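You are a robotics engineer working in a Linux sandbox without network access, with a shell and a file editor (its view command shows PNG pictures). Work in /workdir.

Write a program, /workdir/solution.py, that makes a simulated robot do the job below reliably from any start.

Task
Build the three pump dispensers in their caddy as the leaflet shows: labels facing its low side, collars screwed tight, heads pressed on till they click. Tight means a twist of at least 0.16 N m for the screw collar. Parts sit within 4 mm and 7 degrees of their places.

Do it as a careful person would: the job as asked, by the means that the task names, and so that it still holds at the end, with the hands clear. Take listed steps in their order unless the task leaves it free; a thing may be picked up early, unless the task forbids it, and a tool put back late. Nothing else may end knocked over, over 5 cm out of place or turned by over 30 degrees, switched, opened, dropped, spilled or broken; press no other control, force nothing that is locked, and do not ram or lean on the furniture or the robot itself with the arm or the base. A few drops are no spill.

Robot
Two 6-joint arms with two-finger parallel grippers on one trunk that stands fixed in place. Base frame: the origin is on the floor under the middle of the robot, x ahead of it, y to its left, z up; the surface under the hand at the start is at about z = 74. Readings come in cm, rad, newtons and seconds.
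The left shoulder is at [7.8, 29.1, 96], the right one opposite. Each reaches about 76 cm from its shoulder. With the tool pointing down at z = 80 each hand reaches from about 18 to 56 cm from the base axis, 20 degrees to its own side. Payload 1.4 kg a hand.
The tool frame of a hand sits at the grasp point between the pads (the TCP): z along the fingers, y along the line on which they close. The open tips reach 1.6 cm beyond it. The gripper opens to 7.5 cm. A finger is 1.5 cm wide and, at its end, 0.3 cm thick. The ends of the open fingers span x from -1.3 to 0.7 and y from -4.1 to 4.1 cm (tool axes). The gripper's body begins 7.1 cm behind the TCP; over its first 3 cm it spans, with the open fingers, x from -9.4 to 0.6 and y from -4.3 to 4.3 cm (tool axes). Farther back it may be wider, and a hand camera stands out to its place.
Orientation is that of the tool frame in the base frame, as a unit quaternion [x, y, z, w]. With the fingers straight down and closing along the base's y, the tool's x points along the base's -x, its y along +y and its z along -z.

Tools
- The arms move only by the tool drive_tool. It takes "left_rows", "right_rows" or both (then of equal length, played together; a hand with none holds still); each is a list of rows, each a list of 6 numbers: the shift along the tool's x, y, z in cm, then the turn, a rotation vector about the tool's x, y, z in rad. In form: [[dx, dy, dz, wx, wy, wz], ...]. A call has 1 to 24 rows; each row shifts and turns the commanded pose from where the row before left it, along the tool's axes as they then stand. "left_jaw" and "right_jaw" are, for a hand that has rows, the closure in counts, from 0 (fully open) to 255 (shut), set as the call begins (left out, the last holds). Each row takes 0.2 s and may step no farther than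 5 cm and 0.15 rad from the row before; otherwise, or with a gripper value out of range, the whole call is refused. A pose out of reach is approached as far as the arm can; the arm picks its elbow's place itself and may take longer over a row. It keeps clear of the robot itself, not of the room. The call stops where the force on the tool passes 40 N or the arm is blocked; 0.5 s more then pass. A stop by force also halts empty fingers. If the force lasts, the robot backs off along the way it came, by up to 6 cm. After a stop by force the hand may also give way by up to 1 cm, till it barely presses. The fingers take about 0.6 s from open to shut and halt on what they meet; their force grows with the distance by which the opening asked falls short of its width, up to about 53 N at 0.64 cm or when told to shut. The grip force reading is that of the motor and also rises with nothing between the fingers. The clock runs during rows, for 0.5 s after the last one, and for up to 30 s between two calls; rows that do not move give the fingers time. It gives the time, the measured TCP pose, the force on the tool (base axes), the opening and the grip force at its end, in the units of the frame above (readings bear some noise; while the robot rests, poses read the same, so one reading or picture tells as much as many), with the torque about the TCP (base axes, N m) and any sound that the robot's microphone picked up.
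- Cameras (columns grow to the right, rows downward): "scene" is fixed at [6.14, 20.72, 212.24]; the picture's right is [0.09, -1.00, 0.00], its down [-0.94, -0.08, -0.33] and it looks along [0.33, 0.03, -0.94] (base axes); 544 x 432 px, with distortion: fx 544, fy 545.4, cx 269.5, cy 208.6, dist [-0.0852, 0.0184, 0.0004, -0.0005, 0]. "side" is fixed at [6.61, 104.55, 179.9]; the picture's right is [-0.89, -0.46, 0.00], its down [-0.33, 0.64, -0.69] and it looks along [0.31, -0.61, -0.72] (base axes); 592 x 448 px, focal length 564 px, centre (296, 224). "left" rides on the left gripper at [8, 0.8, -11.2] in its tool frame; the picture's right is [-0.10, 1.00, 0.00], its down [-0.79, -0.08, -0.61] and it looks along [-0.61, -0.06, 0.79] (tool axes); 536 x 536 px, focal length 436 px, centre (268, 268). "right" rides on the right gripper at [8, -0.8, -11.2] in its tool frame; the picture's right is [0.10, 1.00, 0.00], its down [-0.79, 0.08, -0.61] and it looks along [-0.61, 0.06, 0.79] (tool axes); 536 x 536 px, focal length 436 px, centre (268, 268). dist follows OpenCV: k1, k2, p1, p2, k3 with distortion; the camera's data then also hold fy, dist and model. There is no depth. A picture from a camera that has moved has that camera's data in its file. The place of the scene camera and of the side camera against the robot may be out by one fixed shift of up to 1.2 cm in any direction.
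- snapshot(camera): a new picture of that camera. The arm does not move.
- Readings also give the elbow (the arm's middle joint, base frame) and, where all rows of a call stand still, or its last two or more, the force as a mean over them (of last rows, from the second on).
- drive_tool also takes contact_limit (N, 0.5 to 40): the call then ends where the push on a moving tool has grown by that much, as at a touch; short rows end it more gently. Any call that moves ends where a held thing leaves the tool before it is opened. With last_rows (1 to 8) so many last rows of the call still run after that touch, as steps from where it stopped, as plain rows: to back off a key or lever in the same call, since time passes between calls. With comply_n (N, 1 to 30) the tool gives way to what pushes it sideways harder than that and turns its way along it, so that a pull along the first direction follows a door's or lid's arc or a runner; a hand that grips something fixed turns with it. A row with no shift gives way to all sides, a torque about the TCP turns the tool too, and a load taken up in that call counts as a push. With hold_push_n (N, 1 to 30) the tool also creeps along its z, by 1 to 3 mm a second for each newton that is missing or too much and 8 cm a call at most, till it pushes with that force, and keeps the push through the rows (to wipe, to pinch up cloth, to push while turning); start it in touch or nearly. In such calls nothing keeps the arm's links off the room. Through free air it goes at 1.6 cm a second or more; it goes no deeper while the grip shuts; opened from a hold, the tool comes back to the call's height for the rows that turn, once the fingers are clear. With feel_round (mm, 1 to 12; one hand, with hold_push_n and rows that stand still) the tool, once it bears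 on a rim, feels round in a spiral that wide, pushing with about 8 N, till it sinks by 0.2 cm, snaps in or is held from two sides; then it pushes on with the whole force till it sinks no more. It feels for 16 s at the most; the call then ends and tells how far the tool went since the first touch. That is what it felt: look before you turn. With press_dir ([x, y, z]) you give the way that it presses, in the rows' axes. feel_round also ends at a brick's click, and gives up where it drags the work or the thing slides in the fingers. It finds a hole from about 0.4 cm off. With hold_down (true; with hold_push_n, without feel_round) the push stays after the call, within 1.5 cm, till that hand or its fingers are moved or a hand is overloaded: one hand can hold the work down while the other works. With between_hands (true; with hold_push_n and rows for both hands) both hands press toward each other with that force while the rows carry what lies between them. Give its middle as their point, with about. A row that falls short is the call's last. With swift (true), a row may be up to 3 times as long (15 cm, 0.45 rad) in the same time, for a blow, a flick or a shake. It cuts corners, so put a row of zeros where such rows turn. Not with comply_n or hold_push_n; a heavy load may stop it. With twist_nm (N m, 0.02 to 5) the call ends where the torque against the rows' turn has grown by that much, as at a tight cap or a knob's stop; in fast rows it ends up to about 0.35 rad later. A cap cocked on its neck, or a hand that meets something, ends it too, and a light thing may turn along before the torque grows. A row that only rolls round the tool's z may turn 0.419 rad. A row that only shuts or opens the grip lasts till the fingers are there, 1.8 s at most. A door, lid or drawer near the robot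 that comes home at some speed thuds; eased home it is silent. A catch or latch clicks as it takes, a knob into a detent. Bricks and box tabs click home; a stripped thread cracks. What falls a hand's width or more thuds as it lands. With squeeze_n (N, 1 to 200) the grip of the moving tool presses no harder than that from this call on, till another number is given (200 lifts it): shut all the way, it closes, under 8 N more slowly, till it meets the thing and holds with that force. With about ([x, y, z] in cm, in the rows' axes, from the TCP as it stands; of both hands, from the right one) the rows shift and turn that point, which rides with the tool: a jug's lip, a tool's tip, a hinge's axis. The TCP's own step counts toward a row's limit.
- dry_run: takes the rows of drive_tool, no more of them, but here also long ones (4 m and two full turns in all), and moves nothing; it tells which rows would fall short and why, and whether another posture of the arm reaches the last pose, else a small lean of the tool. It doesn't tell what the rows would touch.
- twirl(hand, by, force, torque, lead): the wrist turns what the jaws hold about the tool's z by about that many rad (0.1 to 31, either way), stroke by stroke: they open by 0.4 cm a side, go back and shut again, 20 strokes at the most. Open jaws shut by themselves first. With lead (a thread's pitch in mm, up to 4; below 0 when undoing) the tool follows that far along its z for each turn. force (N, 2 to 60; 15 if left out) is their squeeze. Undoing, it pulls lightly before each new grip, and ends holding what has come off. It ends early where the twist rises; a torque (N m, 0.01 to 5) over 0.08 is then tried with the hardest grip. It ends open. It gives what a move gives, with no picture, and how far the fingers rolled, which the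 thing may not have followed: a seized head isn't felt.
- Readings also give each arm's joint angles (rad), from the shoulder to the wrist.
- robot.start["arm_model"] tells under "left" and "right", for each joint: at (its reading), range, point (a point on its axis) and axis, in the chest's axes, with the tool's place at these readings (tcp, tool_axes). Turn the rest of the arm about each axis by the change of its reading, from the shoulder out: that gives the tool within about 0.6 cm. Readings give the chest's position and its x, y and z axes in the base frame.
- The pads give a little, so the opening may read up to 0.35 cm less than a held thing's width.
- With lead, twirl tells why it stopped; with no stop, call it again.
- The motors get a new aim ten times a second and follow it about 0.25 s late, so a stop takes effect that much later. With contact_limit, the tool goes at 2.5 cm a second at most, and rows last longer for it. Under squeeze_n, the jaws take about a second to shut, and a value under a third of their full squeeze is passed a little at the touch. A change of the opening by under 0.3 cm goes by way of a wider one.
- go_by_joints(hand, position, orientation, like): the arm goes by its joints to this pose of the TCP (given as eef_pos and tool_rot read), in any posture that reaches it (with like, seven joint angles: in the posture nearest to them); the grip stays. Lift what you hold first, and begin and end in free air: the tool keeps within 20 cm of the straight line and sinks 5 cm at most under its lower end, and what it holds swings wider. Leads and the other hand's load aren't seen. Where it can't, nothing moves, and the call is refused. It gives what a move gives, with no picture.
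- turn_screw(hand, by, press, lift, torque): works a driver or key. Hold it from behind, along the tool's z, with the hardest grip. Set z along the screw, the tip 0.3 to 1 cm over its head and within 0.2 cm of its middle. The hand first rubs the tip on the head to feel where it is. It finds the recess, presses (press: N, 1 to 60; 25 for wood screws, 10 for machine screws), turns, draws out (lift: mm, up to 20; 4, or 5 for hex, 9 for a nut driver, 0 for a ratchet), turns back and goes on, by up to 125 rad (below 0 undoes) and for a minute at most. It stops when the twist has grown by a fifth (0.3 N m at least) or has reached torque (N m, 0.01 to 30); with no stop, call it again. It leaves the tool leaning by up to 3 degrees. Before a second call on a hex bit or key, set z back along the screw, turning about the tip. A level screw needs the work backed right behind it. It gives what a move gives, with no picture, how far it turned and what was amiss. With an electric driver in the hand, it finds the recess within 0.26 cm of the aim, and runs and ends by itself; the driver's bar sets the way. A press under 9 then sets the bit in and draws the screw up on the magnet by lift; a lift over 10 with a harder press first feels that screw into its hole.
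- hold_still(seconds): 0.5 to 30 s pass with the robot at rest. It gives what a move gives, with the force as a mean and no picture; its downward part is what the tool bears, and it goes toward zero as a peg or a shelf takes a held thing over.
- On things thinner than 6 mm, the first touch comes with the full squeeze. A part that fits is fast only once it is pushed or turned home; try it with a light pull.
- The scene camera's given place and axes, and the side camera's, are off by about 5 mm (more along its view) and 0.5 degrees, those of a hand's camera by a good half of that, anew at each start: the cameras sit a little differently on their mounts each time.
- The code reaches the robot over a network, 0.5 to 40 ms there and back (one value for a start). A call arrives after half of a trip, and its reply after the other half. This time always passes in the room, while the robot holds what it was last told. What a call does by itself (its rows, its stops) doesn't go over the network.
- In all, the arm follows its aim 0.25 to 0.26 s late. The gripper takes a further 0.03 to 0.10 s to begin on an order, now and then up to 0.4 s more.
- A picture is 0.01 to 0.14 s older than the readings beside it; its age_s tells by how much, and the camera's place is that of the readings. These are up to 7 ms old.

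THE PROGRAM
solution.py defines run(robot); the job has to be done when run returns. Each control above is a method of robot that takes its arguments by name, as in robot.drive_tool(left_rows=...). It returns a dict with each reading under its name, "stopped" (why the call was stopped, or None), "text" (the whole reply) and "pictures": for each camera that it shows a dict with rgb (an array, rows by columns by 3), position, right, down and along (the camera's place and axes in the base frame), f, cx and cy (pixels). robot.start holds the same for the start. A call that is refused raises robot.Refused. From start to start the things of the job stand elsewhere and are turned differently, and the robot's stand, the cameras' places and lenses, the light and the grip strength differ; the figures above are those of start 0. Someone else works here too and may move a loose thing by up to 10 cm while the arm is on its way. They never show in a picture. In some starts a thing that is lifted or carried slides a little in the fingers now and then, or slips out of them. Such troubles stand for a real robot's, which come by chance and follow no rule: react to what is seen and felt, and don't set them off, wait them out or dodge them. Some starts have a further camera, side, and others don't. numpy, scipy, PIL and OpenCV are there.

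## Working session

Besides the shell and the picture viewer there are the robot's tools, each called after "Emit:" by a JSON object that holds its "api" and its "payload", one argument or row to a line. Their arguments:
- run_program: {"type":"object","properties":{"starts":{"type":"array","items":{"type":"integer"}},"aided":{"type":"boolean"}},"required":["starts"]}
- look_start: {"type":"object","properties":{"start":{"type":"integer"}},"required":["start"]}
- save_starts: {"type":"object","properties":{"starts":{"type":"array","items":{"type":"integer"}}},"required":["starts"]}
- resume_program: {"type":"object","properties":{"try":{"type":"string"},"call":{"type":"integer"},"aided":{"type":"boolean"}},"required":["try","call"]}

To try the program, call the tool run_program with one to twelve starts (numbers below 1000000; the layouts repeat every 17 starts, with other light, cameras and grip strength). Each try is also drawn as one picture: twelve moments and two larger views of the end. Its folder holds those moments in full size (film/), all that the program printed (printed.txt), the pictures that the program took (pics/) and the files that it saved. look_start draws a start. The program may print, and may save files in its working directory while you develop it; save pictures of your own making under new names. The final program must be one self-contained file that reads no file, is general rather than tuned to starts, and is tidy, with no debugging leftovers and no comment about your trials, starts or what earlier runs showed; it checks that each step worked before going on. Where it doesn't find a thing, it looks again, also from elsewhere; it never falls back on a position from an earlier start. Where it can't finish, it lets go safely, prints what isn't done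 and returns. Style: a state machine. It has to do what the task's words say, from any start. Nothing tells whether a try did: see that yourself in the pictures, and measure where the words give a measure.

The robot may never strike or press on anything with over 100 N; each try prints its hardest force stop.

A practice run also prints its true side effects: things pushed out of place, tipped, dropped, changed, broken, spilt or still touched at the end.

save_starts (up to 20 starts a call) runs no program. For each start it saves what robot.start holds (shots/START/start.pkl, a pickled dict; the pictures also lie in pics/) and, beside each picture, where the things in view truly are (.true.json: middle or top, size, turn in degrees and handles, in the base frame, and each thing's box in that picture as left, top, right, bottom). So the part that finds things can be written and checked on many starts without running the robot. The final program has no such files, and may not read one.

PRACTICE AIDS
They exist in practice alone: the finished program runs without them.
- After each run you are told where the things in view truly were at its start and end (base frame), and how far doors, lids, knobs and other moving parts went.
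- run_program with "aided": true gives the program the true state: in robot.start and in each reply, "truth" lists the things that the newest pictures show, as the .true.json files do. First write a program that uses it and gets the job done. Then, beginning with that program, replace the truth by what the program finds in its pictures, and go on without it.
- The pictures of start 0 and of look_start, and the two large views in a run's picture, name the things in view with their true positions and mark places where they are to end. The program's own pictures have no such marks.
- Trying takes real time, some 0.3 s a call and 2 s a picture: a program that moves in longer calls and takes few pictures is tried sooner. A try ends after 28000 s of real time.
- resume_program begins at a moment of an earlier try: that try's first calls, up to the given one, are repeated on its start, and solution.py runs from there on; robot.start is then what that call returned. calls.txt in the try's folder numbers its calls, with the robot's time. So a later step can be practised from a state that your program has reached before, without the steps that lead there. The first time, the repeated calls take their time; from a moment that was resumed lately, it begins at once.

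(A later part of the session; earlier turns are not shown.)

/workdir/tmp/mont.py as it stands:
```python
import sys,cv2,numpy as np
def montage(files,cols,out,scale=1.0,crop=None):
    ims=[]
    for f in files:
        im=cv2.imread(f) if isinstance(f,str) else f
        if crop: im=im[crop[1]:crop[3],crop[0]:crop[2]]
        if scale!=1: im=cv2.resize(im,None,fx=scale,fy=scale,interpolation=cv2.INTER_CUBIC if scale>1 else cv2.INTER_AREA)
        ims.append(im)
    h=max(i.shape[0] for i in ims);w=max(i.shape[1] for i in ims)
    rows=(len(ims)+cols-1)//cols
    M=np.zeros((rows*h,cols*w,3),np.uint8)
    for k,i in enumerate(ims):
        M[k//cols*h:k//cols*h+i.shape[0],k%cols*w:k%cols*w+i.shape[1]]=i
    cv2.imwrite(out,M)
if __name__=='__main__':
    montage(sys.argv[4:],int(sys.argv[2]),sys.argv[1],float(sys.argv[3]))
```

Emit:
{"api": "run_program", "payload": {
  "starts": [13,0,8,7],
  "aided": true
}}

```text
start 13: the program ran to its end; ended at 1562 s after 874 calls; force stops 0; side effects: pd seal0 on the floor; picture: runs/013_start13/film.png
truly, at the start (base frame, cm): caddy middle [25.8, 52.1, 77.1], turned -43.0 degrees; green bottle middle [27.9, 69.2, 80.1], turned -34.0 degrees; neck seal middle [19.6, 70.5, 74.6], turned -99.0 degrees; pump middle [50.9, 41.0, 82.4], turned -45.0 degrees; brown bottle middle [6.8, 66.1, 80.1], turned -17.0 degrees; neck seal middle [-2.6, 62.6, 74.6], turned 20.0 degrees; pump middle [55.2, 36.8, 82.4], turned -45.0 degrees; blue bottle middle [8.7, 76.0, 80.1], turned 48.0 degrees; neck seal middle [23.5, 32.4, 74.6], turned 45.0 degrees; pump middle [59.4, 32.5, 82.4], turned -45.0 degrees; screw collar middle [41.6, 45.7, 75.1], turned -102.0 degrees; pump head middle [26.6, 26.1, 75.1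], turned 86.0 degrees; screw collar middle [44.0, 30.8, 75.1], turned 154.0 degrees; pump head middle [32.4, 57.5, 75.1], turned 15.0 degrees; screw collar middle [47.9, 20.5, 75.1], turned -141.0 degrees; pump head middle [20.8, 41.3, 75.1], turned -97.0 degrees
truly, at the end (base frame, cm): caddy middle [25.8, 52.0, 77.1], turned -43.0 degrees; green bottle middle [20.2, 57.3, 81.3], turned -45.0 degrees; pump middle [25.9, 52.0, 84.3], turned 0.0 degrees; brown bottle middle [25.9, 52.0, 81.3], turned -44.0 degrees; neck seal middle [30.8, 67.3, 74.6], turned -123.0 degrees; pump middle [55.2, 36.8, 82.4], turned -45.0 degrees; blue bottle middle [31.5, 46.8, 81.3], turned -43.0 degrees; pump middle [59.4, 32.5, 82.4], turned -45.0 degrees; screw collar middle [41.6, 45.7, 75.1], turned -102.0 degrees; pump head middle [26.6, 26.1, 75.1], turned 86.0 degrees; screw collar middle [25.9, 52.0, 87.3], turned -133.0 degrees; pump head middle [32.4, 57.5, 75.1], turned 15.0 degrees; screw collar middle [47.9, 20.5, 75.1], turned -141.0 degrees; pump head middle [24.8, 50.9, 91.8], turned -43.0 degrees
[113] seal of the green bottle: it did not go all the way in
[122] seal of the green bottle: it did not go all the way in
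[138] seal of the green bottle: got no clear view of the seal
[214] seal of the blue bottle: found no free way for the right arm
[216] seal of the blue bottle: found no free way for the right arm
[250] seal of the blue bottle: found no free way for the right arm
[261] seal of the blue bottle: found no free way for the right arm
[291] seal of the blue bottle: found nothing to go on with
[302] seal of the blue bottle: the left arm is held back
[312] seal of the blue bottle: the left arm is held back
[321] seal of the blue bottle: found no free way for the left arm
[323] seal of the blue bottle: found no free way for the left arm
[352] seal of the blue bottle: found no free way for the right arm
[356] seal of the blue bottle: found no free way for the right arm
[383] pump of the green bottle: it did not go all the way in
[398] pump of the green bottle: it did not go all the way in
[413] pump of the green bottle: it did not go all the way in
[433] pump of the green bottle: it did not go all the way in
[450] pump of the green bottle: it did not go all the way in
[468] pump of the green bottle: it did not go all the way in
[491] pump of the green bottle: it does not sit in its place
[516] pump of the green bottle: it does not sit in its place
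[543] pump of the green bottle: it does not sit in its place
[569] pump of the green bottle: it does not sit in its place
[597] pump of the green bottle: it does not sit in its place
[623] pump of the green bottle: it does not sit in its place
[651] pump of the green bottle: it does not sit in its place
[677] pump of the green bottle: it does not sit in its place
[710] pump of the green bottle: it does not sit in its place
[734] pump of the green bottle: it does not sit in its place
[874] Not done: seal of the blue bottle, pump of the green bottle, pump of the blue bottle, collar of the green bottle, collar of the blue bottle, head of the green bottle, head of the blue bottle.

start 0: the program ran to its end; ended at 955 s after 743 calls; force stops 0; side effects: none; picture: runs/013_start0/film.png
truly, at the start (base frame, cm): caddy middle [48.7, 34.2, 77.1], turned -79.0 degrees; green bottle middle [30.2, 61.0, 80.1], turned 173.0 degrees; neck seal middle [46.3, 18.4, 74.6], turned 168.0 degrees; pump middle [55.0, 3.0, 82.4], turned -90.0 degrees; brown bottle middle [34.9, 36.6, 80.1], turned 158.0 degrees; neck seal middle [27.3, 41.0, 74.6], turned 30.0 degrees; pump middle [55.0, -3.0, 82.4], turned -90.0 degrees; blue bottle middle [38.8, 54.4, 80.1], turned -159.0 degrees; neck seal middle [60.2, 37.8, 74.6], turned -15.0 degrees; pump middle [55.0, -9.0, 82.4], turned -90.0 degrees; screw collar middle [46.7, 7.9, 75.1], turned 164.0 degrees; pump head middle [47.1, -0.3, 75.1], turned -174.0 degrees; screw collar middle [73.3, -4.6, 75.1], turned 174.0 degrees; pump head middle [30.4, -3.0, 75.1], turned 32.0 degrees; screw collar middle [41.0, -4.7, 75.1], turned -4.0 degrees; pump head middle [34.7, -14.9, 75.1], turned 149.0 degrees
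truly, at the end (base frame, cm): caddy middle [48.7, 34.2, 77.1], turned -79.0 degrees; green bottle middle [47.0, 42.0, 81.3], turned 101.0 degrees; neck seal middle [47.0, 41.9, 87.2], turned -92.0 degrees; pump middle [47.9, 9.6, 74.9], turned -93.0 degrees; brown bottle middle [48.7, 34.2, 81.3], turned 101.0 degrees; neck seal middle [48.7, 34.2, 87.2], turned -50.0 degrees; pump middle [55.0, -3.0, 82.4], turned -90.0 degrees; blue bottle middle [50.3, 26.5, 81.3], turned 101.0 degrees; neck seal middle [50.4, 26.5, 87.2], turned -6.0 degrees; pump middle [55.0, -9.0, 82.4], turned -90.0 degrees; screw collar middle [46.7, 7.8, 75.1], turned 164.0 degrees; pump head middle [47.1, -0.3, 75.1], turned -174.0 degrees; screw collar middle [73.3, -4.6, 75.1], turned 174.0 degrees; pump head middle [30.4, -3.0, 75.1], turned 32.0 degrees; screw collar middle [41.0, -4.7, 75.1], turned -4.0 degrees; pump head middle [34.7, -14.9, 75.1], turned 149.0 degrees
 bottle: the pump is no longer where it was
[348] pump of the green bottle: the pump is no longer where it was
[358] pump of the brown bottle: the pump is no longer where it was
[368] pump of the brown bottle: the pump is no longer where it was
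[378] pump of the brown bottle: the pump is no longer where it was
[388] pump of the brown bottle: the pump is no longer where it was
[398] pump of the brown bottle: the pump is no longer where it was
[408] pump of the brown bottle: the pump is no longer where it was
[418] pump of the brown bottle: the pump is no longer where it was
[428] pump of the brown bottle: the pump is no longer where it was
[438] pump of the brown bottle: the pump is no longer where it was
[448] pump of the brown bottle: the pump is no longer where it was
[458] pump of the brown bottle: the pump is no longer where it was
[468] pump of the brown bottle: the pump is no longer where it was
[478] pump of the brown bottle: the pump is no longer where it was
[488] pump of the brown bottle: the pump is no longer where it was
[498] pump of the brown bottle: the pump is no longer where it was
[508] pump of the brown bottle: the pump is no longer where it was
[518] pump of the blue bottle: the pump is no longer where it was
[528] pump of the blue bottle: the pump is no longer where it was
[538] pump of the blue bottle: the pump is no longer where it was
[567] pump of the blue bottle: the tube missed the neck
[583] pump of the blue bottle: it does not sit in its place
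[612] pump of the blue bottle: it does not sit in its place
[623] pump of the blue bottle: the fingers did not close on the pump
[636] pump of the blue bottle: the fingers did not close on the pump
[649] pump of the blue bottle: the fingers did not close on the pump
[661] pump of the blue bottle: the fingers did not close on the pump
[673] pump of the blue bottle: the fingers did not close on the pump
[686] pump of the blue bottle: the fingers did not close on the pump
[699] pump of the blue bottle: the fingers did not close on the pump
[712] pump of the blue bottle: the fingers did not close on the pump
[724] pump of the blue bottle: the fingers did not close on the pump
[737] pump of the blue bottle: the fingers did not close on the pump
[743] Not done: pump of the green bottle, pump of the brown bottle, pump of the blue bottle, collar of the green bottle, collar of the brown bottle, collar of the blue bottle, head of the green bottle, head of the brown bottle, head of the blue bottle.

start 8: the program ran to its end; ended at 928 s after 579 calls; force stops 0; side effects: none; picture: runs/013_start8/film.png
truly, at the start (base frame, cm): caddy middle [59.7, 35.4, 77.1], turned -45.0 degrees; green bottle middle [34.4, 53.4, 80.1], turned 160.0 degrees; neck seal middle [52.0, 20.5, 74.6], turned -43.0 degrees; pump middle [60.0, -7.0, 82.4], turned -90.0 degrees; brown bottle middle [39.8, 44.3, 80.1], turned 86.0 degrees; neck seal middle [46.0, 19.2, 74.6], turned -108.0 degrees; pump middle [60.0, -13.0, 82.4], turned -90.0 degrees; blue bottle middle [34.9, 26.6, 80.1], turned -36.0 degrees; neck seal middle [35.1, 16.4, 74.6], turned 64.0 degrees; pump middle [60.0, -19.0, 82.4], turned -90.0 degrees; screw collar middle [51.9, 13.5, 75.1], turned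 174.0 degrees; pump head middle [47.9, 3.3, 75.1], turned 11.0 degrees; screw collar middle [34.4, -21.9, 75.1], turned 54.0 degrees; pump head middle [49.3, -25.8, 75.1], turned -127.0 degrees; screw collar middle [41.0, -8.6, 75.1], turned -71.0 degrees; pump head middle [35.4, 7.1, 75.1], turned 106.0 degrees
truly, at the end (base frame, cm): 
[9] start: found no free way for the right arm
[152] seal of the brown bottle: it did not go all the way in
[155] seal of the brown bottle: the left arm is held back
[164] seal of the brown bottle: it did not go all the way in
[202] seal of the brown bottle: it did not go all the way in
[217] seal of the brown bottle: it did not go all the way in
[230] seal of the brown bottle: it did not go all the way in
[265] seal of the brown bottle: it did not go all the way in
[281] seal of the brown bottle: it did not go all the way in
[297] seal of the brown bottle: it did not go all the way in
[301] seal of the brown bottle: the left arm is held back
[314] seal of the brown bottle: got no clear view of the seal
[549] head of the green bottle: got no clear view of the head
[579] Not done: seal of the brown bottle, seal of the blue bottle, pump of the brown bottle, pump of the blue bottle, collar of the brown bottle, collar of the blue bottle, head of the brown bottle, head of the blue bottle.

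start 7: the program ran to its end; ended at 1134 s after 865 calls; force stops 0; side effects: none; picture: runs/013_start7/film.png
truly, at the start (base frame, cm): caddy middle [38.8, 32.6, 77.1], turned 178.0 degrees; green bottle middle [62.6, 51.0, 80.1], turned -173.0 degrees; neck seal middle [40.6, 66.0, 74.6], turned 50.0 degrees; pump middle [50.0, 3.0, 82.4], turned -90.0 degrees; brown bottle middle [30.1, 42.5, 80.1], turned 106.0 degrees; neck seal middle [40.1, 11.7, 74.6], turned 155.0 degrees; pump middle [50.0, -3.0, 82.4], turned -90.0 degrees; blue bottle middle [38.2, 47.9, 80.1], turned -166.0 degrees; neck seal middle [28.8, 56.6, 74.6], turned 102.0 degrees; pump middle [50.0, -9.0, 82.4], turned -90.0 degrees; screw collar middle [36.5, 23.0, 75.1], turned 36.0 degrees; pump head middle [36.5, 16.7, 75.1], turned -79.0 degrees; screw collar middle [33.2, -13.1, 75.1], turned 53.0 degrees; pump head middle [29.1, 20.0, 75.1], turned 14.0 degrees; screw collar middle [23.1, -10.4, 75.1], turned 113.0 degrees; pump head middle [61.2, -2.3, 75.1], turned 19.0 degrees
truly, at the end (base frame, cm): caddy middle [38.8, 32.6, 77.1], turned 178.0 degrees; green bottle middle [46.5, 32.3, 81.3], turned 177.0 degrees; neck seal middle [30.8, 32.9, 87.2], turned -5.0 degrees; pump middle [42.6, 25.1, 78.1], turned 41.0 degrees; brown bottle middle [38.6, 32.6, 81.3], turned 178.0 degrees; neck seal middle [46.5, 32.3, 87.2], turned 79.0 degrees; pump middle [50.0, -3.0, 82.4], turned -90.0 degrees; blue bottle middle [30.9, 32.9, 81.3], turned -2.0 degrees; neck seal middle [38.6, 32.6, 87.2], turned 12.0 degrees; pump middle [50.0, -9.0, 82.4], turned -90.0 degrees; screw collar middle [36.5, 23.0, 75.1], turned 36.0 degrees; pump head middle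 [36.5, 16.7, 75.1], turned -79.0 degrees; screw collar middle [33.2, -13.1, 75.1], turned 53.0 degrees; pump head middle [29.1, 20.0, 75.1], turned 14.0 degrees; screw collar middle [23.1, -10.4, 75.1], turned 113.0 degrees; pump head middle [61.2, -2.3, 75.1], turned 19.0 degrees
 not close on the pump
[433] pump of the brown bottle: the fingers did not close on the pump
[446] pump of the brown bottle: the fingers did not close on the pump
[462] pump of the brown bottle: the fingers did not close on the pump
[474] pump of the brown bottle: the fingers did not close on the pump
[487] pump of the brown bottle: the fingers did not close on the pump
[502] pump of the brown bottle: the fingers did not close on the pump
[515] pump of the brown bottle: the fingers did not close on the pump
[532] pump of the brown bottle: the fingers did not close on the pump
[548] pump of the brown bottle: the fingers did not close on the pump
[560] pump of the brown bottle: the fingers did not close on the pump
[577] pump of the brown bottle: the fingers did not close on the pump
[589] pump of the brown bottle: the fingers did not close on the pump
[601] pump of the brown bottle: the fingers did not close on the pump
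[613] pump of the brown bottle: the fingers did not close on the pump
[625] pump of the brown bottle: the fingers did not close on the pump
[642] pump of the brown bottle: the fingers did not close on the pump
[655] pump of the blue bottle: the fingers did not close on the pump
[671] pump of the blue bottle: the fingers did not close on the pump
[683] pump of the blue bottle: the fingers did not close on the pump
[699] pump of the blue bottle: the fingers did not close on the pump
[712] pump of the blue bottle: the fingers did not close on the pump
[724] pump of the blue bottle: the fingers did not close on the pump
[737] pump of the blue bottle: the fingers did not close on the pump
[749] pump of the blue bottle: the fingers did not close on the pump
[762] pump of the blue bottle: the fingers did not close on the pump
[774] pump of the blue bottle: the fingers did not close on the pump
[786] pump of the blue bottle: the fingers did not close on the pump
[798] pump of the blue bottle: the fingers did not close on the pump
[813] pump of the blue bottle: the fingers did not close on the pump
[829] pump of the blue bottle: the fingers did not close on the pump
[847] pump of the blue bottle: the fingers did not close on the pump
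[860] pump of the blue bottle: the fingers did not close on the pump
[865] Not done: pump of the green bottle, pump of the brown bottle, pump of the blue bottle, collar of the green bottle, collar of the brown bottle, collar of the blue bottle, head of the green bottle, head of the brown bottle, head of the blue bottle.
```

```bash
cd /workdir; cat > tmp/L.sh <<'E'
#!/bin/bash
# L.sh run from to
awk -v a=$2 -v b=$3 '{n=substr($1,2)+0} /^\[/{on=(n>=a&&n<=b)} on' /workdir/runs/$1/log.txt | sed -E 's/ [0-9]+s\]/]/; s/  +/ /g; s/\[ /[/g' | cut -c1-${4:-190}
E
chmod +x tmp/L.sh; tmp/L.sh 013_start13 88 140
```

```text
[88] settle 6 calls err 1.36 [-0.06 -0.01 -0.23]
[88] == seat blue bottle 
[89] st F [-0.6, 0.1, 8.0] M [0.03, -0.11, 0.01] lag [4 33 28 -23 12 -4] open 2.3 off 0.13 0.18 
[89] == release blue bottle 
[91] jaws (4.02,) 3.99 0.1
[93] look left 0.5s fin0.96 fin0.98 blu0.84 cad0.98 bro0.63 rac0.99 col1.00 hea0.93 vcad2.2
[93] blue true [31.4 46.7 81.3] yaw -42.0 tilt 0 err [0.32 0.69 0.18] dyaw -1.7 lean 0.8 Q0.84/0.72 
[93] caddy true [25.8 52.1 77.1] yaw -43.0 tilt 0 err [0.38 0.73 0.01] dyaw -0.5 lean 0.0
[93] == verify blue bottle 
[93] == choose blue bottle 
[94] look scene 0.6s 
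[95] look side 0.6s bro0.48 pum0.49 pum0.46
[95] == approach seal of the green bottle left cost 0.66 tilt 10 [20.05 71.38 73.99] 
[96] jaws (4.82,) 4.8 0.1
[98] look left 0.2s fin1.00 fin0.98 sea1.00
[98] seal true [19.6 70.5 74.6] yaw -99.0 tilt 0 err [0.45 0.89 0.03] dyaw -0.0 lean 0.0 Q1.00/1.00 
[98] == grasp seal of the green bottle 
[100] settle 1 calls err 0.32 [0.02 -0.03 -0.13]
[101] look left 0.2s fin1.00 fin0.98 sea1.00
[101] seal true [19.6 70.5 74.6] yaw -99.0 tilt 0 err [0.46 0.88 0.03] dyaw 0.0 lean 0.0 Q1.00/1.00 
[102] settle 0 calls err 0.78 [-0.06 -0.07 0.06]
[103] jaws (0, 15) 2.33 12.1
[105] look left 0.1s sea1.00
[105] seal true [19.7 70.4 76.8] yaw -99.0 tilt 1 err [0.45 0.98 -0.1 ] dyaw 0.0 lean 0.2 Q1.00/0.67 inhand [0.04 -0.01 0.06] [-0.1 -0.7 0. ]
[105] == align seal of the green bottle 
[107] look left 0.3s gre0.92 sea1.00 bro0.75 hea0.90
[107] seal true [19.9 57.2 90.9] yaw -85.0 tilt 0 err [0.37 0.91 -0.09] dyaw -0.0 lean 0.9 Q1.00/0.66 inhand [0.02 -0.01 0.09] [-0.1 -1.1 0. ]
[107] green true [20. 57.4 81.3] yaw -43.0 tilt 0 err [0.36 0.83 0.03] dyaw -1.1 lean 0.2
[109] settle 1 calls err 0.61 [0.06 0.05 -0.1 ]
[110] look left 0.2s gre0.69 sea1.00 bro0.59 hea0.89
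[110] seal true [20.1 57.3 88.7] yaw -88.0 tilt 1 err [0.37 0.89 0.01] dyaw 0.0 lean 0.6 Q1.00/0.66 inhand [0.05 -0.01 0.05] [-0.1 -1.3 0. ]
[110] green true [20. 57.4 81.3] yaw -43.0 tilt 0 err [0.36 0.83 0.03] dyaw -1.1 lean 0.2
[112] settle 2 calls err 0.95 [-0.04 -0.02 0.18]
[112] == seat seal of the green bottle 
[113] st F [-0.6, -0.1, 10.3] M [-0.04, 0.01, -0.02] lag [-3 38 36 -25 7 18] open 2.33 off 0.17 0.37 
[113] PRINT seal of the green bottle: it did not go all the way in
[113] seal true [20. 57.3 87.6] yaw -86.0 tilt 1 err [0.41 1.07 0.05] dyaw 0.0 lean 0.6
[113] == recover seal of the green bottle 
[115] == choose seal of the green bottle 
[115] == align seal of the green bottle 
[117] look left 0.2s gre0.92 sea1.00 bro0.74 hea0.90
[117] seal true [19.9 57.3 90.6] yaw -86.0 tilt 1 err [0.37 0.88 -0.03] dyaw 0.0 lean 0.3 Q1.00/0.66 inhand [0.02 -0.01 0.09] [-0.1 -1.3 0. ]
[117] green true [20. 57.4 81.3] yaw -43.0 tilt 0 err [0.41 0.8 0.04] dyaw -1.4 lean 0.2
[118] settle 0 calls err 0.85 [-0.1 -0.03 -0.16]
[119] look left 0.3s gre0.92 sea1.00 bro0.64 hea0.89
[119] seal true [20. 57.3 88.7] yaw -86.0 tilt 1 err [0.34 0.89 -0.01] dyaw 0.0 lean 0.1 Q1.00/0.66 inhand [0.05 -0.01 0.05] [-0.1 -1.3 0. ]
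[119] green true [20. 57.4 81.3] yaw -43.0 tilt 0 err [0.4 0.81 0.04] dyaw -1.5 lean 0.2
[121] settle 2 calls err 0.68 [0.02 -0.04 -0. ]
[121] == seat seal of the green bottle 
[122] st F [0.5, -0.2, 9.6] M [-0.06, 0.03, 0.01] lag [4 43 34 -19 7 -5] open 2.33 off 0.33 0.42 
[122] PRINT seal of the green bottle: it did not go all the way in
[122] seal true [20. 57.4 87.7] yaw -86.0 tilt 13 err [0.42 1.11 -0. ] dyaw 0.0 lean 1.1
[122] == recover seal of the green bottle 
[124] == choose seal of the green bottle 
[124] == align seal of the green bottle 
[127] look left 1.1s sea0.96
[127] seal true [40.1 1.4 77.9] yaw 88.0 tilt 13 err [-0.06 0.25 -0.32] dyaw -0.0 lean 4.1 Q0.96/0.66 inhand [0.03 -0.01 0.21] [-0.1 2.4 -0. ]
[127] == set_down seal of the green bottle 
[128] st F [0.0, 1.2, 0.6] M [0.01, -0.03, 0.03] lag [-11 21 4 -1 -12 -13] open 2.33 off 0.63 -0.75 
[128] == release seal of the green bottle 
[130] TEXT None ['heard: thud']
[130] jaws (4.02,) 4.03 0.0
[132] look left 0.5s fin1.00 fin0.99 MISS seal
[132] seal true [23.5 32.4 74.6] yaw 45.0 tilt 0 err [16.03 -30.25 0.04] dyaw -0.0 lean 0.0 Q-1.00/1.00 
[132] == choose seal of the green bottle 
[133] look scene 0.7s 
[134] look side 1.8s pum0.49 pum0.44 pum0.37 MISS seal
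[136] look left 0.5s fin1.00 fin0.99 MISS seal
[138] look left 1.5s fin1.00 fin0.82 MISS seal
[138] PRINT seal of the green bottle: got no clear view of the seal
[138] seal true [23.5 32.4 74.6] yaw 45.0 tilt 0 err [16.03 -30.25 0.04] dyaw -0.0 lean 0.0
[138] == recover seal of the green bottle 
[138] == choose seal of the green bottle 
[139] look scene 1.4s 
[140] look side 1.8s pum0.48 pum0.41 pum0.43
[140] == approach seal of the green bottle left cost 0.66 tilt 10 [-2.25 63.54 73.99] 
```

```bash
cd /workdir; tmp/L.sh 013_start8 128 170 | grep -v "look sc\|look si"; echo; tmp/L.sh 013_start8 196 203
```

```text
[129] jaws (4.02,) 4.04 0.0
[131] look left 0.5s fin0.95 fin0.96 gre0.71 blu0.66 sea1.00 cad0.85 bro0.69
[131] seal true [54. 41. 87.2] yaw -68.0 tilt 0 err [0.04 0.56 0.1 ] dyaw -0.0 lean 0.4 Q1.00/0.51 
[131] green true [54. 41. 81.3] yaw 135.0 tilt 0 err [0.09 0.53 0.02] dyaw 0.1 lean 0.1
[131] == verify seal of the green bottle 
[131] == choose seal of the green bottle 
[132] STAND from [46.04 19.57 74. ] seal true [46. 19.2 74.6] yaw -108.0 tilt 0 err [-0.08 0.19 0.04] dyaw -0.0 lean 0.0
[133] == approach seal of the brown bottle left cost 0.99 tilt 25 [46.01 19.36 74. ] 
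[134] jaws (4.82,) 4.83 0.1
[136] look left 0.4s fin0.99 fin0.96 gre0.51 sea1.00 cad0.89 col1.00
[136] seal true [46. 19.2 74.6] yaw -108.0 tilt 0 err [0.06 0.37 0.04] dyaw 0.0 lean 0.0 Q1.00/1.00 
[136] == grasp seal of the brown bottle 
[137] settle 0 calls err 0.94 [0.07 -0.06 0.42]
[138] look left 0.3s fin0.99 fin0.97 sea1.00 cad0.92 col1.00
[138] seal true [46. 19.2 74.6] yaw -108.0 tilt 0 err [0.06 0.39 0.04] dyaw -0.0 lean 0.0 Q1.00/1.00 
[142] settle 3 calls err 0.83 [-0.07 0.04 -0.06]
[143] jaws (0, 15) 2.35 11.8
[145] look left 0.2s sea1.00 cad0.88 col1.00
[145] seal true [46. 19.2 77.3] yaw -107.0 tilt 1 err [0.12 0.56 -0.09] dyaw 0.0 lean 1.1 Q1.00/0.72 inhand [-0.14 -0.01 0.13] [-0.1 0.9 0.1]
[145] == align seal of the brown bottle 
[147] look left 0.3s blu0.74 sea1.00 sea1.00 cad0.96 bro0.51
[147] seal true [59.1 35.7 90.5] yaw -170.0 tilt 1 err [0.32 0.51 -0.1 ] dyaw 0.0 lean 0.0 Q1.00/0.71 inhand [-0.19 -0.01 0.21] [-0.1 0.5 0.1]
[147] brown true [59.5 35.4 81.3] yaw 135.0 tilt 0 err [0.17 0.59 -0.01] dyaw 1.1 lean 0.2
[149] settle 1 calls err 0.73 [-0.01 -0.05 -0.32]
[150] look left 0.3s blu0.61 sea0.68 sea1.00 cad0.96 bro0.44
[150] seal true [59.4 35.5 88.6] yaw -173.0 tilt 1 err [0.24 0.52 -0.09] dyaw 0.0 lean 0.5 Q0.68/0.71 inhand [-0.16 -0.01 0.19] [-0. 0.2 0.1]
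[150] brown true [59.5 35.4 81.3] yaw 135.0 tilt 0 err [0.16 0.57 -0.01] dyaw 1.3 lean 0.2
[151] settle 1 calls err 1.04 [-0.01 -0.05 0.13]
[151] == seat seal of the brown bottle 
[152] st F [1.1, 0.6, 8.1] M [-0.06, -0.05, -0.02] lag [6 72 6 68 8 5] open 2.34 off 0.16 0.46 
[152] PRINT seal of the brown bottle: it did not go all the way in
[152] seal true [59.5 35.3 87.9] yaw -169.0 tilt 14 err [0.29 0.6 -0.21] dyaw 0.0 lean 1.0
[152] == recover seal of the brown bottle 
[155] PRINT seal of the brown bottle: the left arm is held back
[155] seal true [59. 35.2 90.6] yaw -170.0 tilt 16 err [0.36 0.64 -0.32] dyaw 0.0 lean 0.4
[155] == recover seal of the brown bottle 
[155] == choose seal of the brown bottle 
[155] == align seal of the brown bottle 
[157] look left 0.3s blu0.74 sea0.56 sea1.00 cad0.98 bro0.53
[157] seal true [59.2 35.1 90.7] yaw -170.0 tilt 16 err [0.52 0.73 -0.02] dyaw -0.0 lean 1.0 Q0.56/0.71 inhand [-0.36 -0.01 0.1 ] [-0. 1. 0.]
[157] brown true [59.6 35.4 81.3] yaw 136.0 tilt 0 err [0.03 0.64 -0.01] dyaw 0.7 lean 0.2
[160] settle 2 calls err 0.88 [-0.03 0.1 0.2 ]
[161] look left 0.7s blu0.68 sea1.00 cad0.94 bro0.46 MISS seal
[161] seal true [59.1 35.4 88.9] yaw -168.0 tilt 15 err [0.41 0.69 -0.13] dyaw 0.0 lean 0.6 Q-1.00/0.71 inhand [-0.36 -0.01 0.1 ] [-0. 1. 0.]
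[161] brown true [59.6 35.4 81.3] yaw 136.0 tilt 0 err [0.04 0.63 -0.01] dyaw 0.9 lean 0.3
[163] settle 2 calls err 1.08 [-0.04 -0.03 -0.15]
[163] == seat seal of the brown bottle 
[164] st F [-1.2, -0.4, 5.7] M [0.03, -0.01, -0.01] lag [-5 63 13 63 -9 -10] open 2.33 off 0.28 0.45 
[164] PRINT seal of the brown bottle: it did not go all the way in
[164] seal true [59.4 35.3 87.9] yaw -170.0 tilt 21 err [0.48 0.63 -0.22] dyaw -0.0 lean 1.0
[164] == recover seal of the brown bottle 
[166] == choose seal of the brown bottle 
[166] == align seal of the brown bottle 
[169] look left 1.2s sea0.46 cad0.98 rac0.82 hea0.81 pum0.57 pum0.49
[169] seal true [36.5 37.7 78.4] yaw 155.0 tilt 21 err [0.8 0.03 -0.78] dyaw -0.0 lean 13.8 Q0.46/0.71 inhand [-0.62 -0. 0.8 ] [0.3 15.2 -0.4]
[169] == set_down seal of the brown bottle 
[170] st F [0.7, -0.2, 5.1] M [-0.04, 0.02, 0.0] lag [-8 26 12 16 8 -12] open 2.33 off 0.22 -0.14 
[170] == release seal of the brown bottle 

[196] look left 0.3s blu0.73 sea0.86 sea1.00 cad1.00 bro0.46
[196] seal true [59.3 35.4 89.2] yaw 69.0 tilt 1 err [0.6 0.32 -0.13] dyaw -0.0 lean 1.2 Q0.86/0.71 inhand [-0.19 -0.01 0.16] [-0.1 -0.3 0.2]
[196] brown true [59.6 35.4 81.3] yaw 136.0 tilt 0 err [0.37 0.39 -0. ] dyaw 0.8 lean 0.3
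[201] settle 5 calls err 1.32 [-0.01 0.01 -0.3 ]
[201] == seat seal of the brown bottle 
[202] st F [-1.1, -1.4, 7.0] M [0.0, -0.02, -0.04] lag [-5 65 13 67 10 9] open 2.32 off 0.25 0.52 
[202] PRINT seal of the brown bottle: it did not go all the way in
[202] seal true [59.4 35.5 87.8] yaw 68.0 tilt 14 err [0.73 0.42 -0.05] dyaw -0.0 lean 1.2
[202] == recover seal of the brown bottle 
```

```bash
cd /workdir; grep -n "approach pump" runs/013_start7/log.txt | head -3; a=$(grep "approach pump" runs/013_start7/log.txt | head -1 | sed -E 's/^\[([0-9]+).*/\1/'); tmp/L.sh 013_start7 $a $((a+62)) | grep -v "look sc\|look si\|settle\|jaws\|green true"
```

```text
246:[201 536s] == approach pump of the green bottle left cost 1.09 tilt 30 [50.58  2.71 85.99]  
261:[212 557s] == approach pump of the green bottle left cost 1.10 tilt 30 [50.56  2.71 85.98]  
375:[288 756s] == approach pump of the green bottle left cost 0.75 tilt 20 [46.46 32.08 88.12]  
[201] == approach pump of the green bottle left cost 1.09 tilt 30 [50.58 2.71 85.99] 
[204] look left 0.4s fin1.00 fin0.99 rac1.00 pum0.70 pum0.77 pum0.63
[204] pump true [50. 3. 82.4] yaw -90.0 tilt 0 err [0.59 -0.29 -0.01] dyaw 0.0 lean 0.3 Q0.63/0.53 
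[204] == grasp pump of the green bottle 
[207] look left 0.4s fin0.99 fin0.99 rac1.00 pum0.72 pum0.74 MISS pump
[207] pump true [50. 3. 82.4] yaw -90.0 tilt 0 err [0.59 -0.29 -0.01] dyaw -0.0 lean 0.2 Q-1.00/0.62 
[207] PRINT pump of the green bottle: the pump is no longer where it was
[207] pump true [50. 3. 82.4] yaw -90.0 tilt 0 err [0.59 -0.29 -0.01] dyaw -0.0 lean 0.2
[207] == recover pump of the green bottle 
[210] == choose pump of the green bottle 
[212] == approach pump of the green bottle left cost 1.10 tilt 30 [50.56 2.71 85.98] 
[215] look left 0.4s fin1.00 fin0.99 rac1.00 pum0.69 pum0.70 pum0.69
[215] pump true [50. 3. 82.4] yaw -90.0 tilt 0 err [0.57 -0.29 -0.02] dyaw -0.0 lean 0.3 Q0.69/0.47 
[215] == grasp pump of the green bottle 
[217] look left 0.4s fin1.00 fin0.98 rac1.00 pum0.69 pum0.73 pum0.38
[217] pump true [50. 3. 82.4] yaw -90.0 tilt 0 err [0.57 -0.29 -0.02] dyaw 0.0 lean 0.3 Q0.38/0.60 
[221] look left 0.3s rac0.99 pum0.83 pum0.89 pum0.65
[221] pump true [50.3 2.7 95.3] yaw -90.0 tilt 1 err [0.54 -0.28 0.15] dyaw 0.0 lean 0.5 Q0.65/0.72 inhand [-0.04 -0. 0.02] [0.1 0.7 -0.1]
[221] == align pump of the green bottle 
[223] look left 0.4s rac1.00 hea1.00 pum0.42
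[223] pump true [46.7 32.3 97.9] yaw -82.0 tilt 1 err [0.45 -0.04 -0.14] dyaw 0.0 lean 1.7 Q0.42/0.71 inhand [0.16 -0.01 0.13] [0.1 -1.1 -0.2]
[226] look left 0.4s rac0.96 hea0.99 MISS pump
[226] pump true [46.7 32.3 96. ] yaw -81.0 tilt 1 err [0.47 -0.03 -0.14] dyaw -0.0 lean 0.5 Q-1.00/0.75 inhand [0.16 -0.01 0.13] [0.1 -1.1 -0.2]
[229] == thread pump of the green bottle 
[230] st F [2.12, 0.46, 0.26] M [-0.01, -0.02, -0.03] lag [3 -26 21 -22 7 -10] open 1.35 off 0.12 8.10 
[231] look left 0.6s sea1.00 rac1.00 hea1.00 pum0.42
[231] pump true [46.6 32.1 92.4] yaw -82.0 tilt 1 err [0.5 0.02 0.09] dyaw -0.0 lean 8.7 Q0.42/0.74 inhand [0.57 -0.01 -0.18] [0.2 -9.6 -0.2]
[231] PRINT pump of the green bottle: the tube missed the neck
[231] pump true [46.6 32.1 92.4] yaw -82.0 tilt 1 err [0.5 0.02 0.09] dyaw -0.0 lean 8.7
[231] == recover pump of the green bottle 
[233] == choose pump of the green bottle 
[233] == align pump of the green bottle 
[235] look left 0.5s rac1.00 hea1.00 pum0.51
[235] pump true [46.6 32.2 97.9] yaw -82.0 tilt 9 err [0.43 0.01 0.26] dyaw 0.0 lean 4.0 Q0.51/0.89 inhand [0.76 -0.03 -0.48] [0.4 -13. -0.2]
[238] look left 0.3s rac1.00 hea1.00 pum0.54
[238] pump true [46.7 32.3 95.9] yaw -86.0 tilt 13 err [0.44 -0.12 0.27] dyaw -0.0 lean 0.8 Q0.54/0.95 inhand [0.75 -0.02 -0.49] [0.5 -13.1 -0.2]
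[245] == thread pump of the green bottle 
[246] st F [1.71, 0.12, 3.14] M [0.05, 0.13, 0.0] lag [-8 -18 17 -33 -15 9] open 1.35 off 0.58 8.54 
[247] look left 0.8s gre0.94 sea0.37 rac0.99 hea1.00 pum0.46
[247] pump true [46.1 32. 92.6] yaw -83.0 tilt 13 err [0.5 -0.1 -0.04] dyaw 0.0 lean 2.9 Q0.46/0.86 inhand [0.57 -0.01 -0.15] [0.5 -10.3 -0.2]
[247] PRINT pump of the green bottle: the tube missed the neck
[247] pump true [46.1 32. 92.6] yaw -83.0 tilt 13 err [0.5 -0.1 -0.04] dyaw 0.0 lean 2.9
[247] == recover pump of the green bottle 
[249] == choose pump of the green bottle 
[249] == align pump of the green bottle 
[251] look left 0.5s rac1.00 hea1.00 pum0.55
[251] pump true [46.5 32.2 98. ] yaw -83.0 tilt 10 err [0.27 0.01 0.4 ] dyaw -0.0 lean 2.8 Q0.55/0.91 inhand [0.84 -0.02 -0.61] [0.5 -12.8 -0.2]
[253] look left 0.3s rac0.98 hea1.00 pum0.52
[253] pump true [46.8 32.2 95.8] yaw -82.0 tilt 13 err [0.4 -0.02 0.3 ] dyaw 0.0 lean 1.0 Q0.52/0.95 inhand [0.81 -0.02 -0.59] [0.6 -13.2 -0.2]
[254] == thread pump of the green bottle 
[255] st F [1.36, 0.12, 1.77] M [-0.04, 0.08, 0.05] lag [3 -16 20 -37 3 -14] open 1.35 off 0.60 8.61 
[256] look left 0.9s gre0.95 rac1.00 hea0.99 pum0.52
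[256] pump true [46.2 32.2 92.6] yaw -82.0 tilt 14 err [0.53 -0.05 0.1 ] dyaw -0.0 lean 2.8 Q0.52/0.86 inhand [0.6 -0.01 -0.28] [0.6 -10.6 -0.2]
[256] PRINT pump of the green bottle: the tube missed the neck
[256] pump true [46.2 32.2 92.6] yaw -82.0 tilt 14 err [0.53 -0.05 0.1 ] dyaw -0.0 lean 2.8
[256] == recover pump of the green bottle 
[258] == choose pump of the green bottle 
[258] == align pump of the green bottle 
[260] look left 0.3s rac1.00 hea1.00 pum0.52
[260] pump true [46.6 31.8 97.9] yaw -83.0 tilt 11 err [0.49 -0. 0.05] dyaw -0.0 lean 0.2 Q0.52/0.91 inhand [0.65 -0.01 -0.25] [0.7 -10.7 -0.2]
[262] look left 0.3s rac1.00 hea1.00 pum0.51
[262] pump true [46.7 32.1 96. ] yaw -82.0 tilt 11 err [0.42 -0.02 0.05] dyaw -0.0 lean 0.2 Q0.51/0.91 inhand [0.63 -0.01 -0.21] [0.7 -10.5 -0.2]
```

```bash
cd /workdir/runs/013_start7; python ../../tmp/mont.py /workdir/pics/m.png 3 1 o0207_left.jpg o0221_left.jpg o0223_left.jpg o0226_left.jpg o0231_left.jpg o0238_left.jpg
```

```text
(no output)
```

View /workdir/pics/m.png

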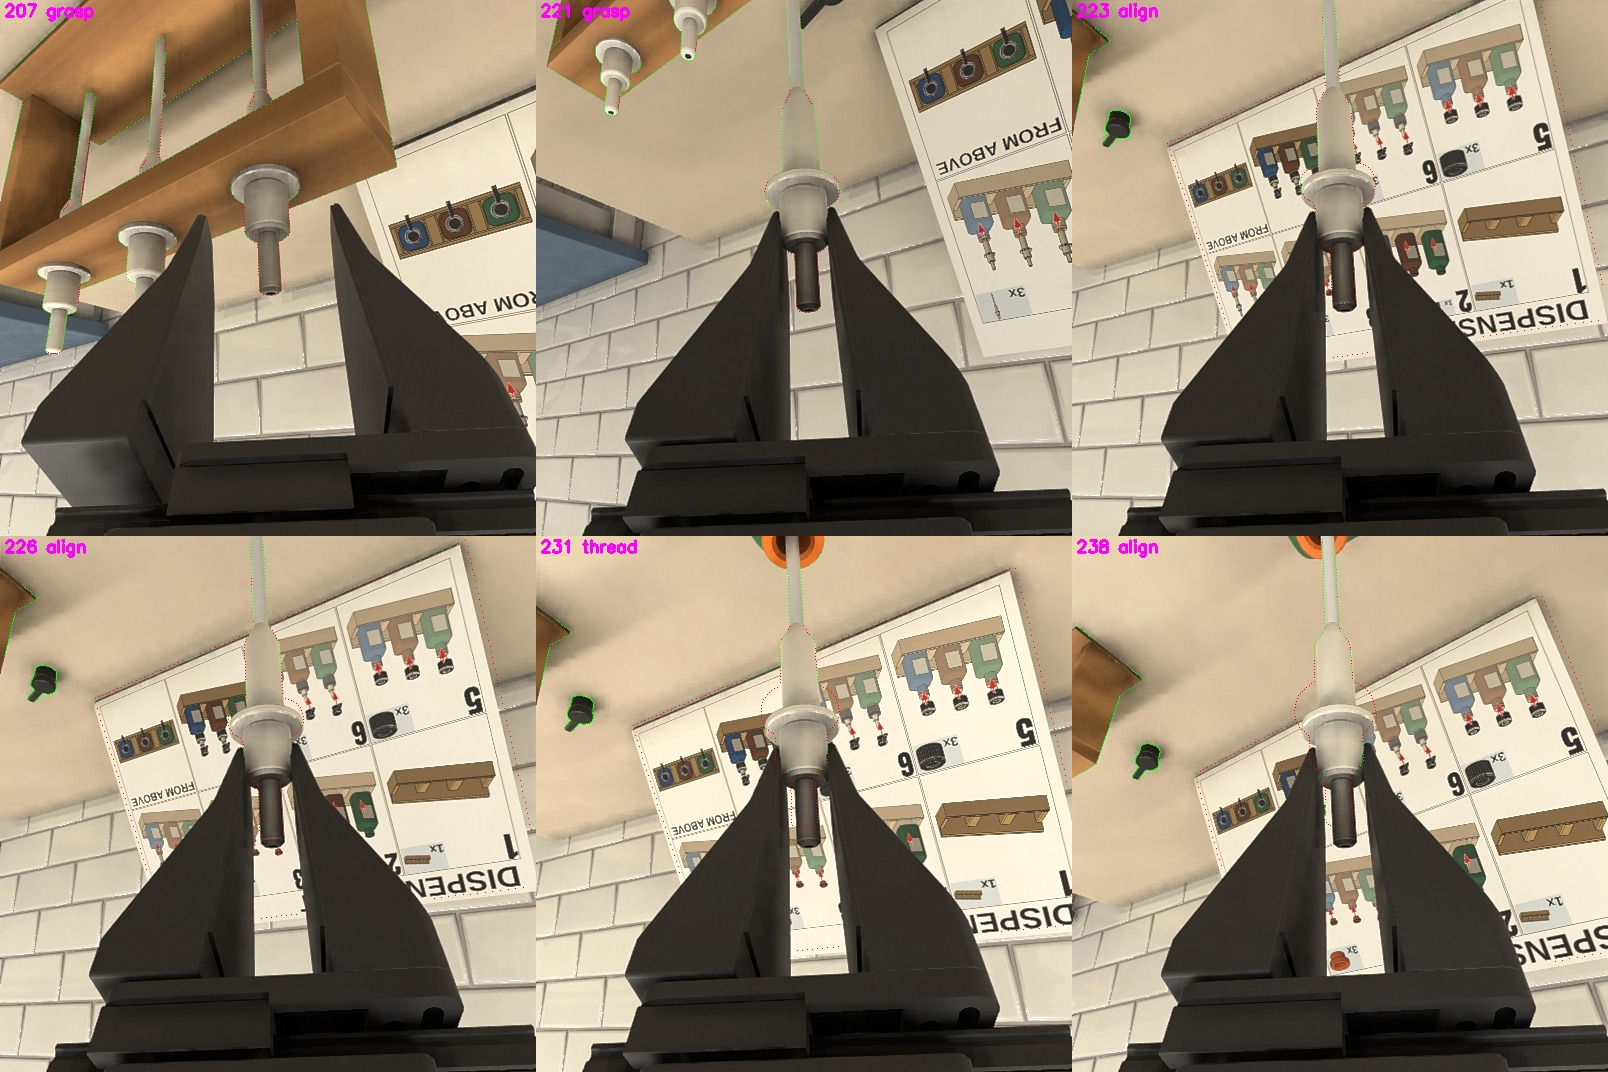

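```bash
cd /workdir; tmp/L.sh 013_start13 140 216 | grep "PRINT\|== appr\|== verify\|st F\|STAND" | cut -c1-150; tmp/L.sh 013_start13 296 303| grep -v "look sc\|look si"| cut -c1-150;  tmp/L.sh 013_start13 360 384| grep "PRINT\|== appr\|== verify\|st F\|STAND\|true"| cut -c1-150 | tail -12
```

```text
[140] == approach seal of the green bottle left cost 0.66 tilt 10 [-2.25 63.54 73.99] 
[161] st F [-0.4, -0.1, 7.4] M [-0.07, -0.01, -0.04] lag [-1 34 33 -17 -15 16] open 2.38 off 0.19 0.26 
[165] == verify seal of the green bottle 
[167] == approach seal of the brown bottle left cost 0.70 tilt 5 [23.84 33.18 73.99] 
[183] st F [1.3, 0.3, 9.8] M [-0.08, 0.04, 0.02] lag [-3 34 37 -34 -16 8] open 2.39 off 0.13 0.27 
[187] == verify seal of the brown bottle 
[214] PRINT seal of the blue bottle: found no free way for the right arm
[216] PRINT seal of the blue bottle: found no free way for the right arm
[296] look left 0.9s fin1.00 fin0.99
[296] == search seal of the blue bottle 
[298] look left 1.3s fin1.00 fin0.99 col1.00
[298] == search seal of the blue bottle 
[300] look left 1.7s fin0.85 fin0.98
[300] == search seal of the blue bottle 
[302] PRINT seal of the blue bottle: the left arm is held back
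[302] seal true [25.7 52. 87.2] yaw -7.0 tilt 0 err [0.35 0.79 0.05] dyaw 0.0 lean 0.2
[302] == recover seal of the blue bottle 
[302] == choose seal of the blue bottle 
[363] pump true [50.9 41. 82.4] yaw -45.0 tilt 0 err [0.39 0.59 0.01] dyaw 0.0 lean 0.3 Q0.42/0.68 
[372] pump true [50.8 40.9 95.1] yaw -45.0 tilt 0 err [0.54 0.59 0.01] dyaw 0.0 lean 0.4 Q0.67/0.83 inhand [-0.15 0. -0.02] [-0. -0.1 0. ]
[374] pump true [20.3 57.3 98.4] yaw -34.0 tilt 1 err [0.36 0.9 0.01] dyaw -0.0 lean 0.8 Q0.63/0.81 inhand [-0.15 0. -0. ] [-0. -0.1 -0. ]
[374] green true [20.1 57.3 81.3] yaw -43.0 tilt 0 err [0.31 0.85 0.05] dyaw -0.6 lean 0.1
[377] pump true [20. 57.3 95.8] yaw -32.0 tilt 1 err [0.38 0.82 0.11] dyaw 0.0 lean 0.8 Q0.66/0.82 inhand [-0.22 -0. -0.05] [-0. 0.3 -0. ]
[377] green true [20.1 57.3 81.3] yaw -43.0 tilt 0 err [0.3 0.84 0.05] dyaw -0.5 lean 0.1
[380] st F [0.15, 1.36, 0.59] M [-0.01, 0.01, -0.04] lag [6 -19 14 -14 7 11] open 1.4 off 0.09 8.29 
[381] pump true [19.9 57.4 92.5] yaw -33.0 tilt 1 err [-0.09 0.51 0.74] dyaw -0.0 lean 1.4 Q0.59/0.65 inhand [0.23 -0.04 -0.85] [-0.6 -0.6 0.2]
[381] green true [20.1 57.3 81.3] yaw -43.0 tilt 0 err [0.3 0.84 0.05] dyaw -0.3 lean 0.1
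[383] st F [-1.4, -0.5, 11.9] M [0.04, 0.03, -0.02] lag [6 53 41 2 -7 8] open 1.4 off 0.51 0.71 
[383] PRINT pump of the green bottle: it did not go all the way in
[383] pump true [20.2 57.4 84.3] yaw -32.0 tilt 1 err [-0.22 0.69 0.71] dyaw -0.0 lean 0.8
```

```bash
cd /workdir; tmp/L.sh 013_start8 345 579 | grep -v "look sc\|look si\|settle\|jaws\|green true\|== choose\|== recov" | cut -c1-150 | awk '/st F/{sub(/lag \[[^]]*\]/,"")} {print}' | grep -v "^\[[0-9]*\] look" | head -120 | tail -95
```

```text
[347] == approach seal of the blue bottle left cost 1.57 tilt 35 [37.37 -1.47 74. ] 
[352] == approach seal of the blue bottle left cost 1.57 tilt 35 [37.37 -1.48 74. ] 
[357] == approach seal of the blue bottle left cost 1.57 tilt 35 [37.37 -1.48 74. ] 
[362] == approach seal of the blue bottle left cost 1.57 tilt 35 [37.37 -1.48 74. ] 
[367] == approach seal of the blue bottle left cost 1.57 tilt 35 [37.36 -1.48 74. ] 
[372] == approach seal of the blue bottle left cost 1.58 tilt 35 [37.38 -1.47 74. ] 
[377] == approach seal of the blue bottle left cost 1.57 tilt 35 [37.39 -1.47 74. ] 
[382] == approach seal of the blue bottle left cost 1.57 tilt 35 [37.38 -1.48 74. ] 
[387] == approach seal of the blue bottle left cost 1.58 tilt 35 [37.39 -1.47 74. ] 
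[392] == approach seal of the blue bottle left cost 1.58 tilt 35 [37.37 -1.47 74. ] 
[397] == approach seal of the blue bottle left cost 1.58 tilt 35 [37.38 -1.46 74. ] 
[402] == approach seal of the blue bottle left cost 1.58 tilt 35 [37.38 -1.46 74. ] 
[407] == approach seal of the blue bottle left cost 1.58 tilt 35 [37.38 -1.46 74. ] 
[412] == approach pump of the green bottle left cost 3.09 tilt 55 [59.82 -7.06 86.01] 
[415] == grasp pump of the green bottle 
[426] == align pump of the green bottle 
[436] == thread pump of the green bottle 
[437] st F [1.92, 1.4, 0.52] M [-0.05, 0.0, 0.01]  open 1.39 off 0.31 8.02 
[438] == seat pump of the green bottle 
[440] st F [-0.37, 0.79, 9.11] M [-0.03, -0.05, -0.01]  open 1.39 off 0.41 0.23 
[440] == release pump of the green bottle 
[444] == verify pump of the green bottle 
[445] STAND from [37.39 -1.46 74. ] seal [33.58 -3.2 75.07]
[446] STAND from [34.17 -3.13 74.84] seal [37.23 -1.18 74.61]
[446] == approach collar of the green bottle left cost 0.74 tilt 25 [51.82 13.71 74.03] 
[449] == grasp collar of the green bottle 
[459] == align collar of the green bottle 
[470] == seat collar of the green bottle 
[471] st F [0.5, -0.2, 6.5] M [0.03, 0.0, -0.01]  open 3.08 off 0.08 0.04 
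[471] == release collar of the green bottle 
[475] == verify collar of the green bottle 
[475] == take_collar collar of the green bottle 
[488] st F [-2.5, -0.3, 1.0] M [0.09, 0.01, 0.05]  open 3.11 off 0.05 0.00 
[488] == swing_back collar of the green bottle 
[494] st F [-3.3, -1.0, 1.3] M [0.2, -0.14, 0.05]  open 3.1 off 0.06 -0.11 turned 2.23
[494] == swing_back collar of the green bottle 
[502] st F [-2.6, -0.2, 2.4] M [0.02, 0.07, 0.08]  open 3.09 off 0.07 -0.22 turned 4.51
[502] == swing_back collar of the green bottle 
[508] st F [-2.1, -0.5, 1.6] M [0.19, -0.13, 0.03]  open 3.1 off 0.08 -0.34 turned 6.80
[508] == swing_back collar of the green bottle 
[515] st F [-2.9, -1.7, 2.2] M [0.1, -0.08, 0.06]  open 3.06 off 0.09 -0.45 turned 9.06
[515] == swing_back collar of the green bottle 
[521] st F [3.4, 0.4, 2.6] M [0.04, 0.08, 0.03]  open 3.1 off 0.10 -0.56 turned 11.32
[522] st F [2.4, 0.0, 11.0] M [0.14, 0.11, 0.06]  open 3.1 off 0.10 -0.58 turned 11.69
[523] st F [1.9, -0.4, 10.6] M [0.21, -0.1, 0.05]  open 3.1 off 0.10 -0.59 turned 11.85
[524] st F [1.4, 0.3, 11.5] M [0.18, -0.07, 0.02]  open 3.1 off 0.10 -0.60 turned 11.98
[525] st F [2.2, -0.1, 11.7] M [0.12, -0.11, 0.1]  open 3.1 off 0.10 -0.60 turned 12.13
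[526] st F [1.9, 0.2, 11.0] M [0.13, -0.01, 0.03]  open 3.1 off 0.10 -0.61 turned 12.27
[527] st F [-1.0, -0.3, 15.5] M [0.07, 0.01, 0.07]  open 3.1 off 0.10 -0.62 turned 12.41
[528] st F [-2.5, 0.8, 15.8] M [0.08, -0.21, 0.1]  open 3.1 off 0.10 -0.62 turned 12.55
[529] st F [-2.6, -1.2, 13.1] M [0.15, -0.17, 0.26]  open 3.1 off 0.10 -0.62 turned 12.68
[530] st F [0.7, -0.3, 15.2] M [0.05, -0.03, 0.35]  open 3.1 off 0.10 -0.62 turned 12.81
[530] == square collar of the green bottle ('left', array([0.52, 1.4 , -0.87]))
[533] st F [1.9, 1.0, -0.7] M [-0.01, 0.04, -0.03]  open 3.1 off 0.06 -0.61 turned 12.86
[540] == approach head of the green bottle left cost 0.69 tilt 25 [36.51 -5.48 74. ] 
[549] PRINT head of the green bottle: got no clear view of the head
[551] == approach head of the green bottle left cost 0.95 tilt 25 [47.47 5.02 74.02] 
[554] == grasp head of the green bottle 
[561] == align head of the green bottle 
[569] == press head of the green bottle 
[570] st F [0.3, -0.2, 8.0] M [-0.02, -0.07, 0.04]  open 2.34 off 0.06 1.25 
[571] st F [0.0, -1.0, 9.6] M [-0.02, -0.08, 0.04]  open 2.34 off 0.23 0.52 
[572] TEXT None ['heard: snap']
[572] st F [1.9, -0.7, 17.9] M [-0.01, -0.04, 0.04]  open 2.34 off 0.19 0.06 
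[572] == release head of the green bottle 
[576] == verify head of the green bottle 
[576] == finish 
[579] PRINT Not done: seal of the brown bottle, seal of the blue bottle, pump of the brown bottle, pump of the blue bottle, collar of the brown bottle
[579] END cpu 257
```

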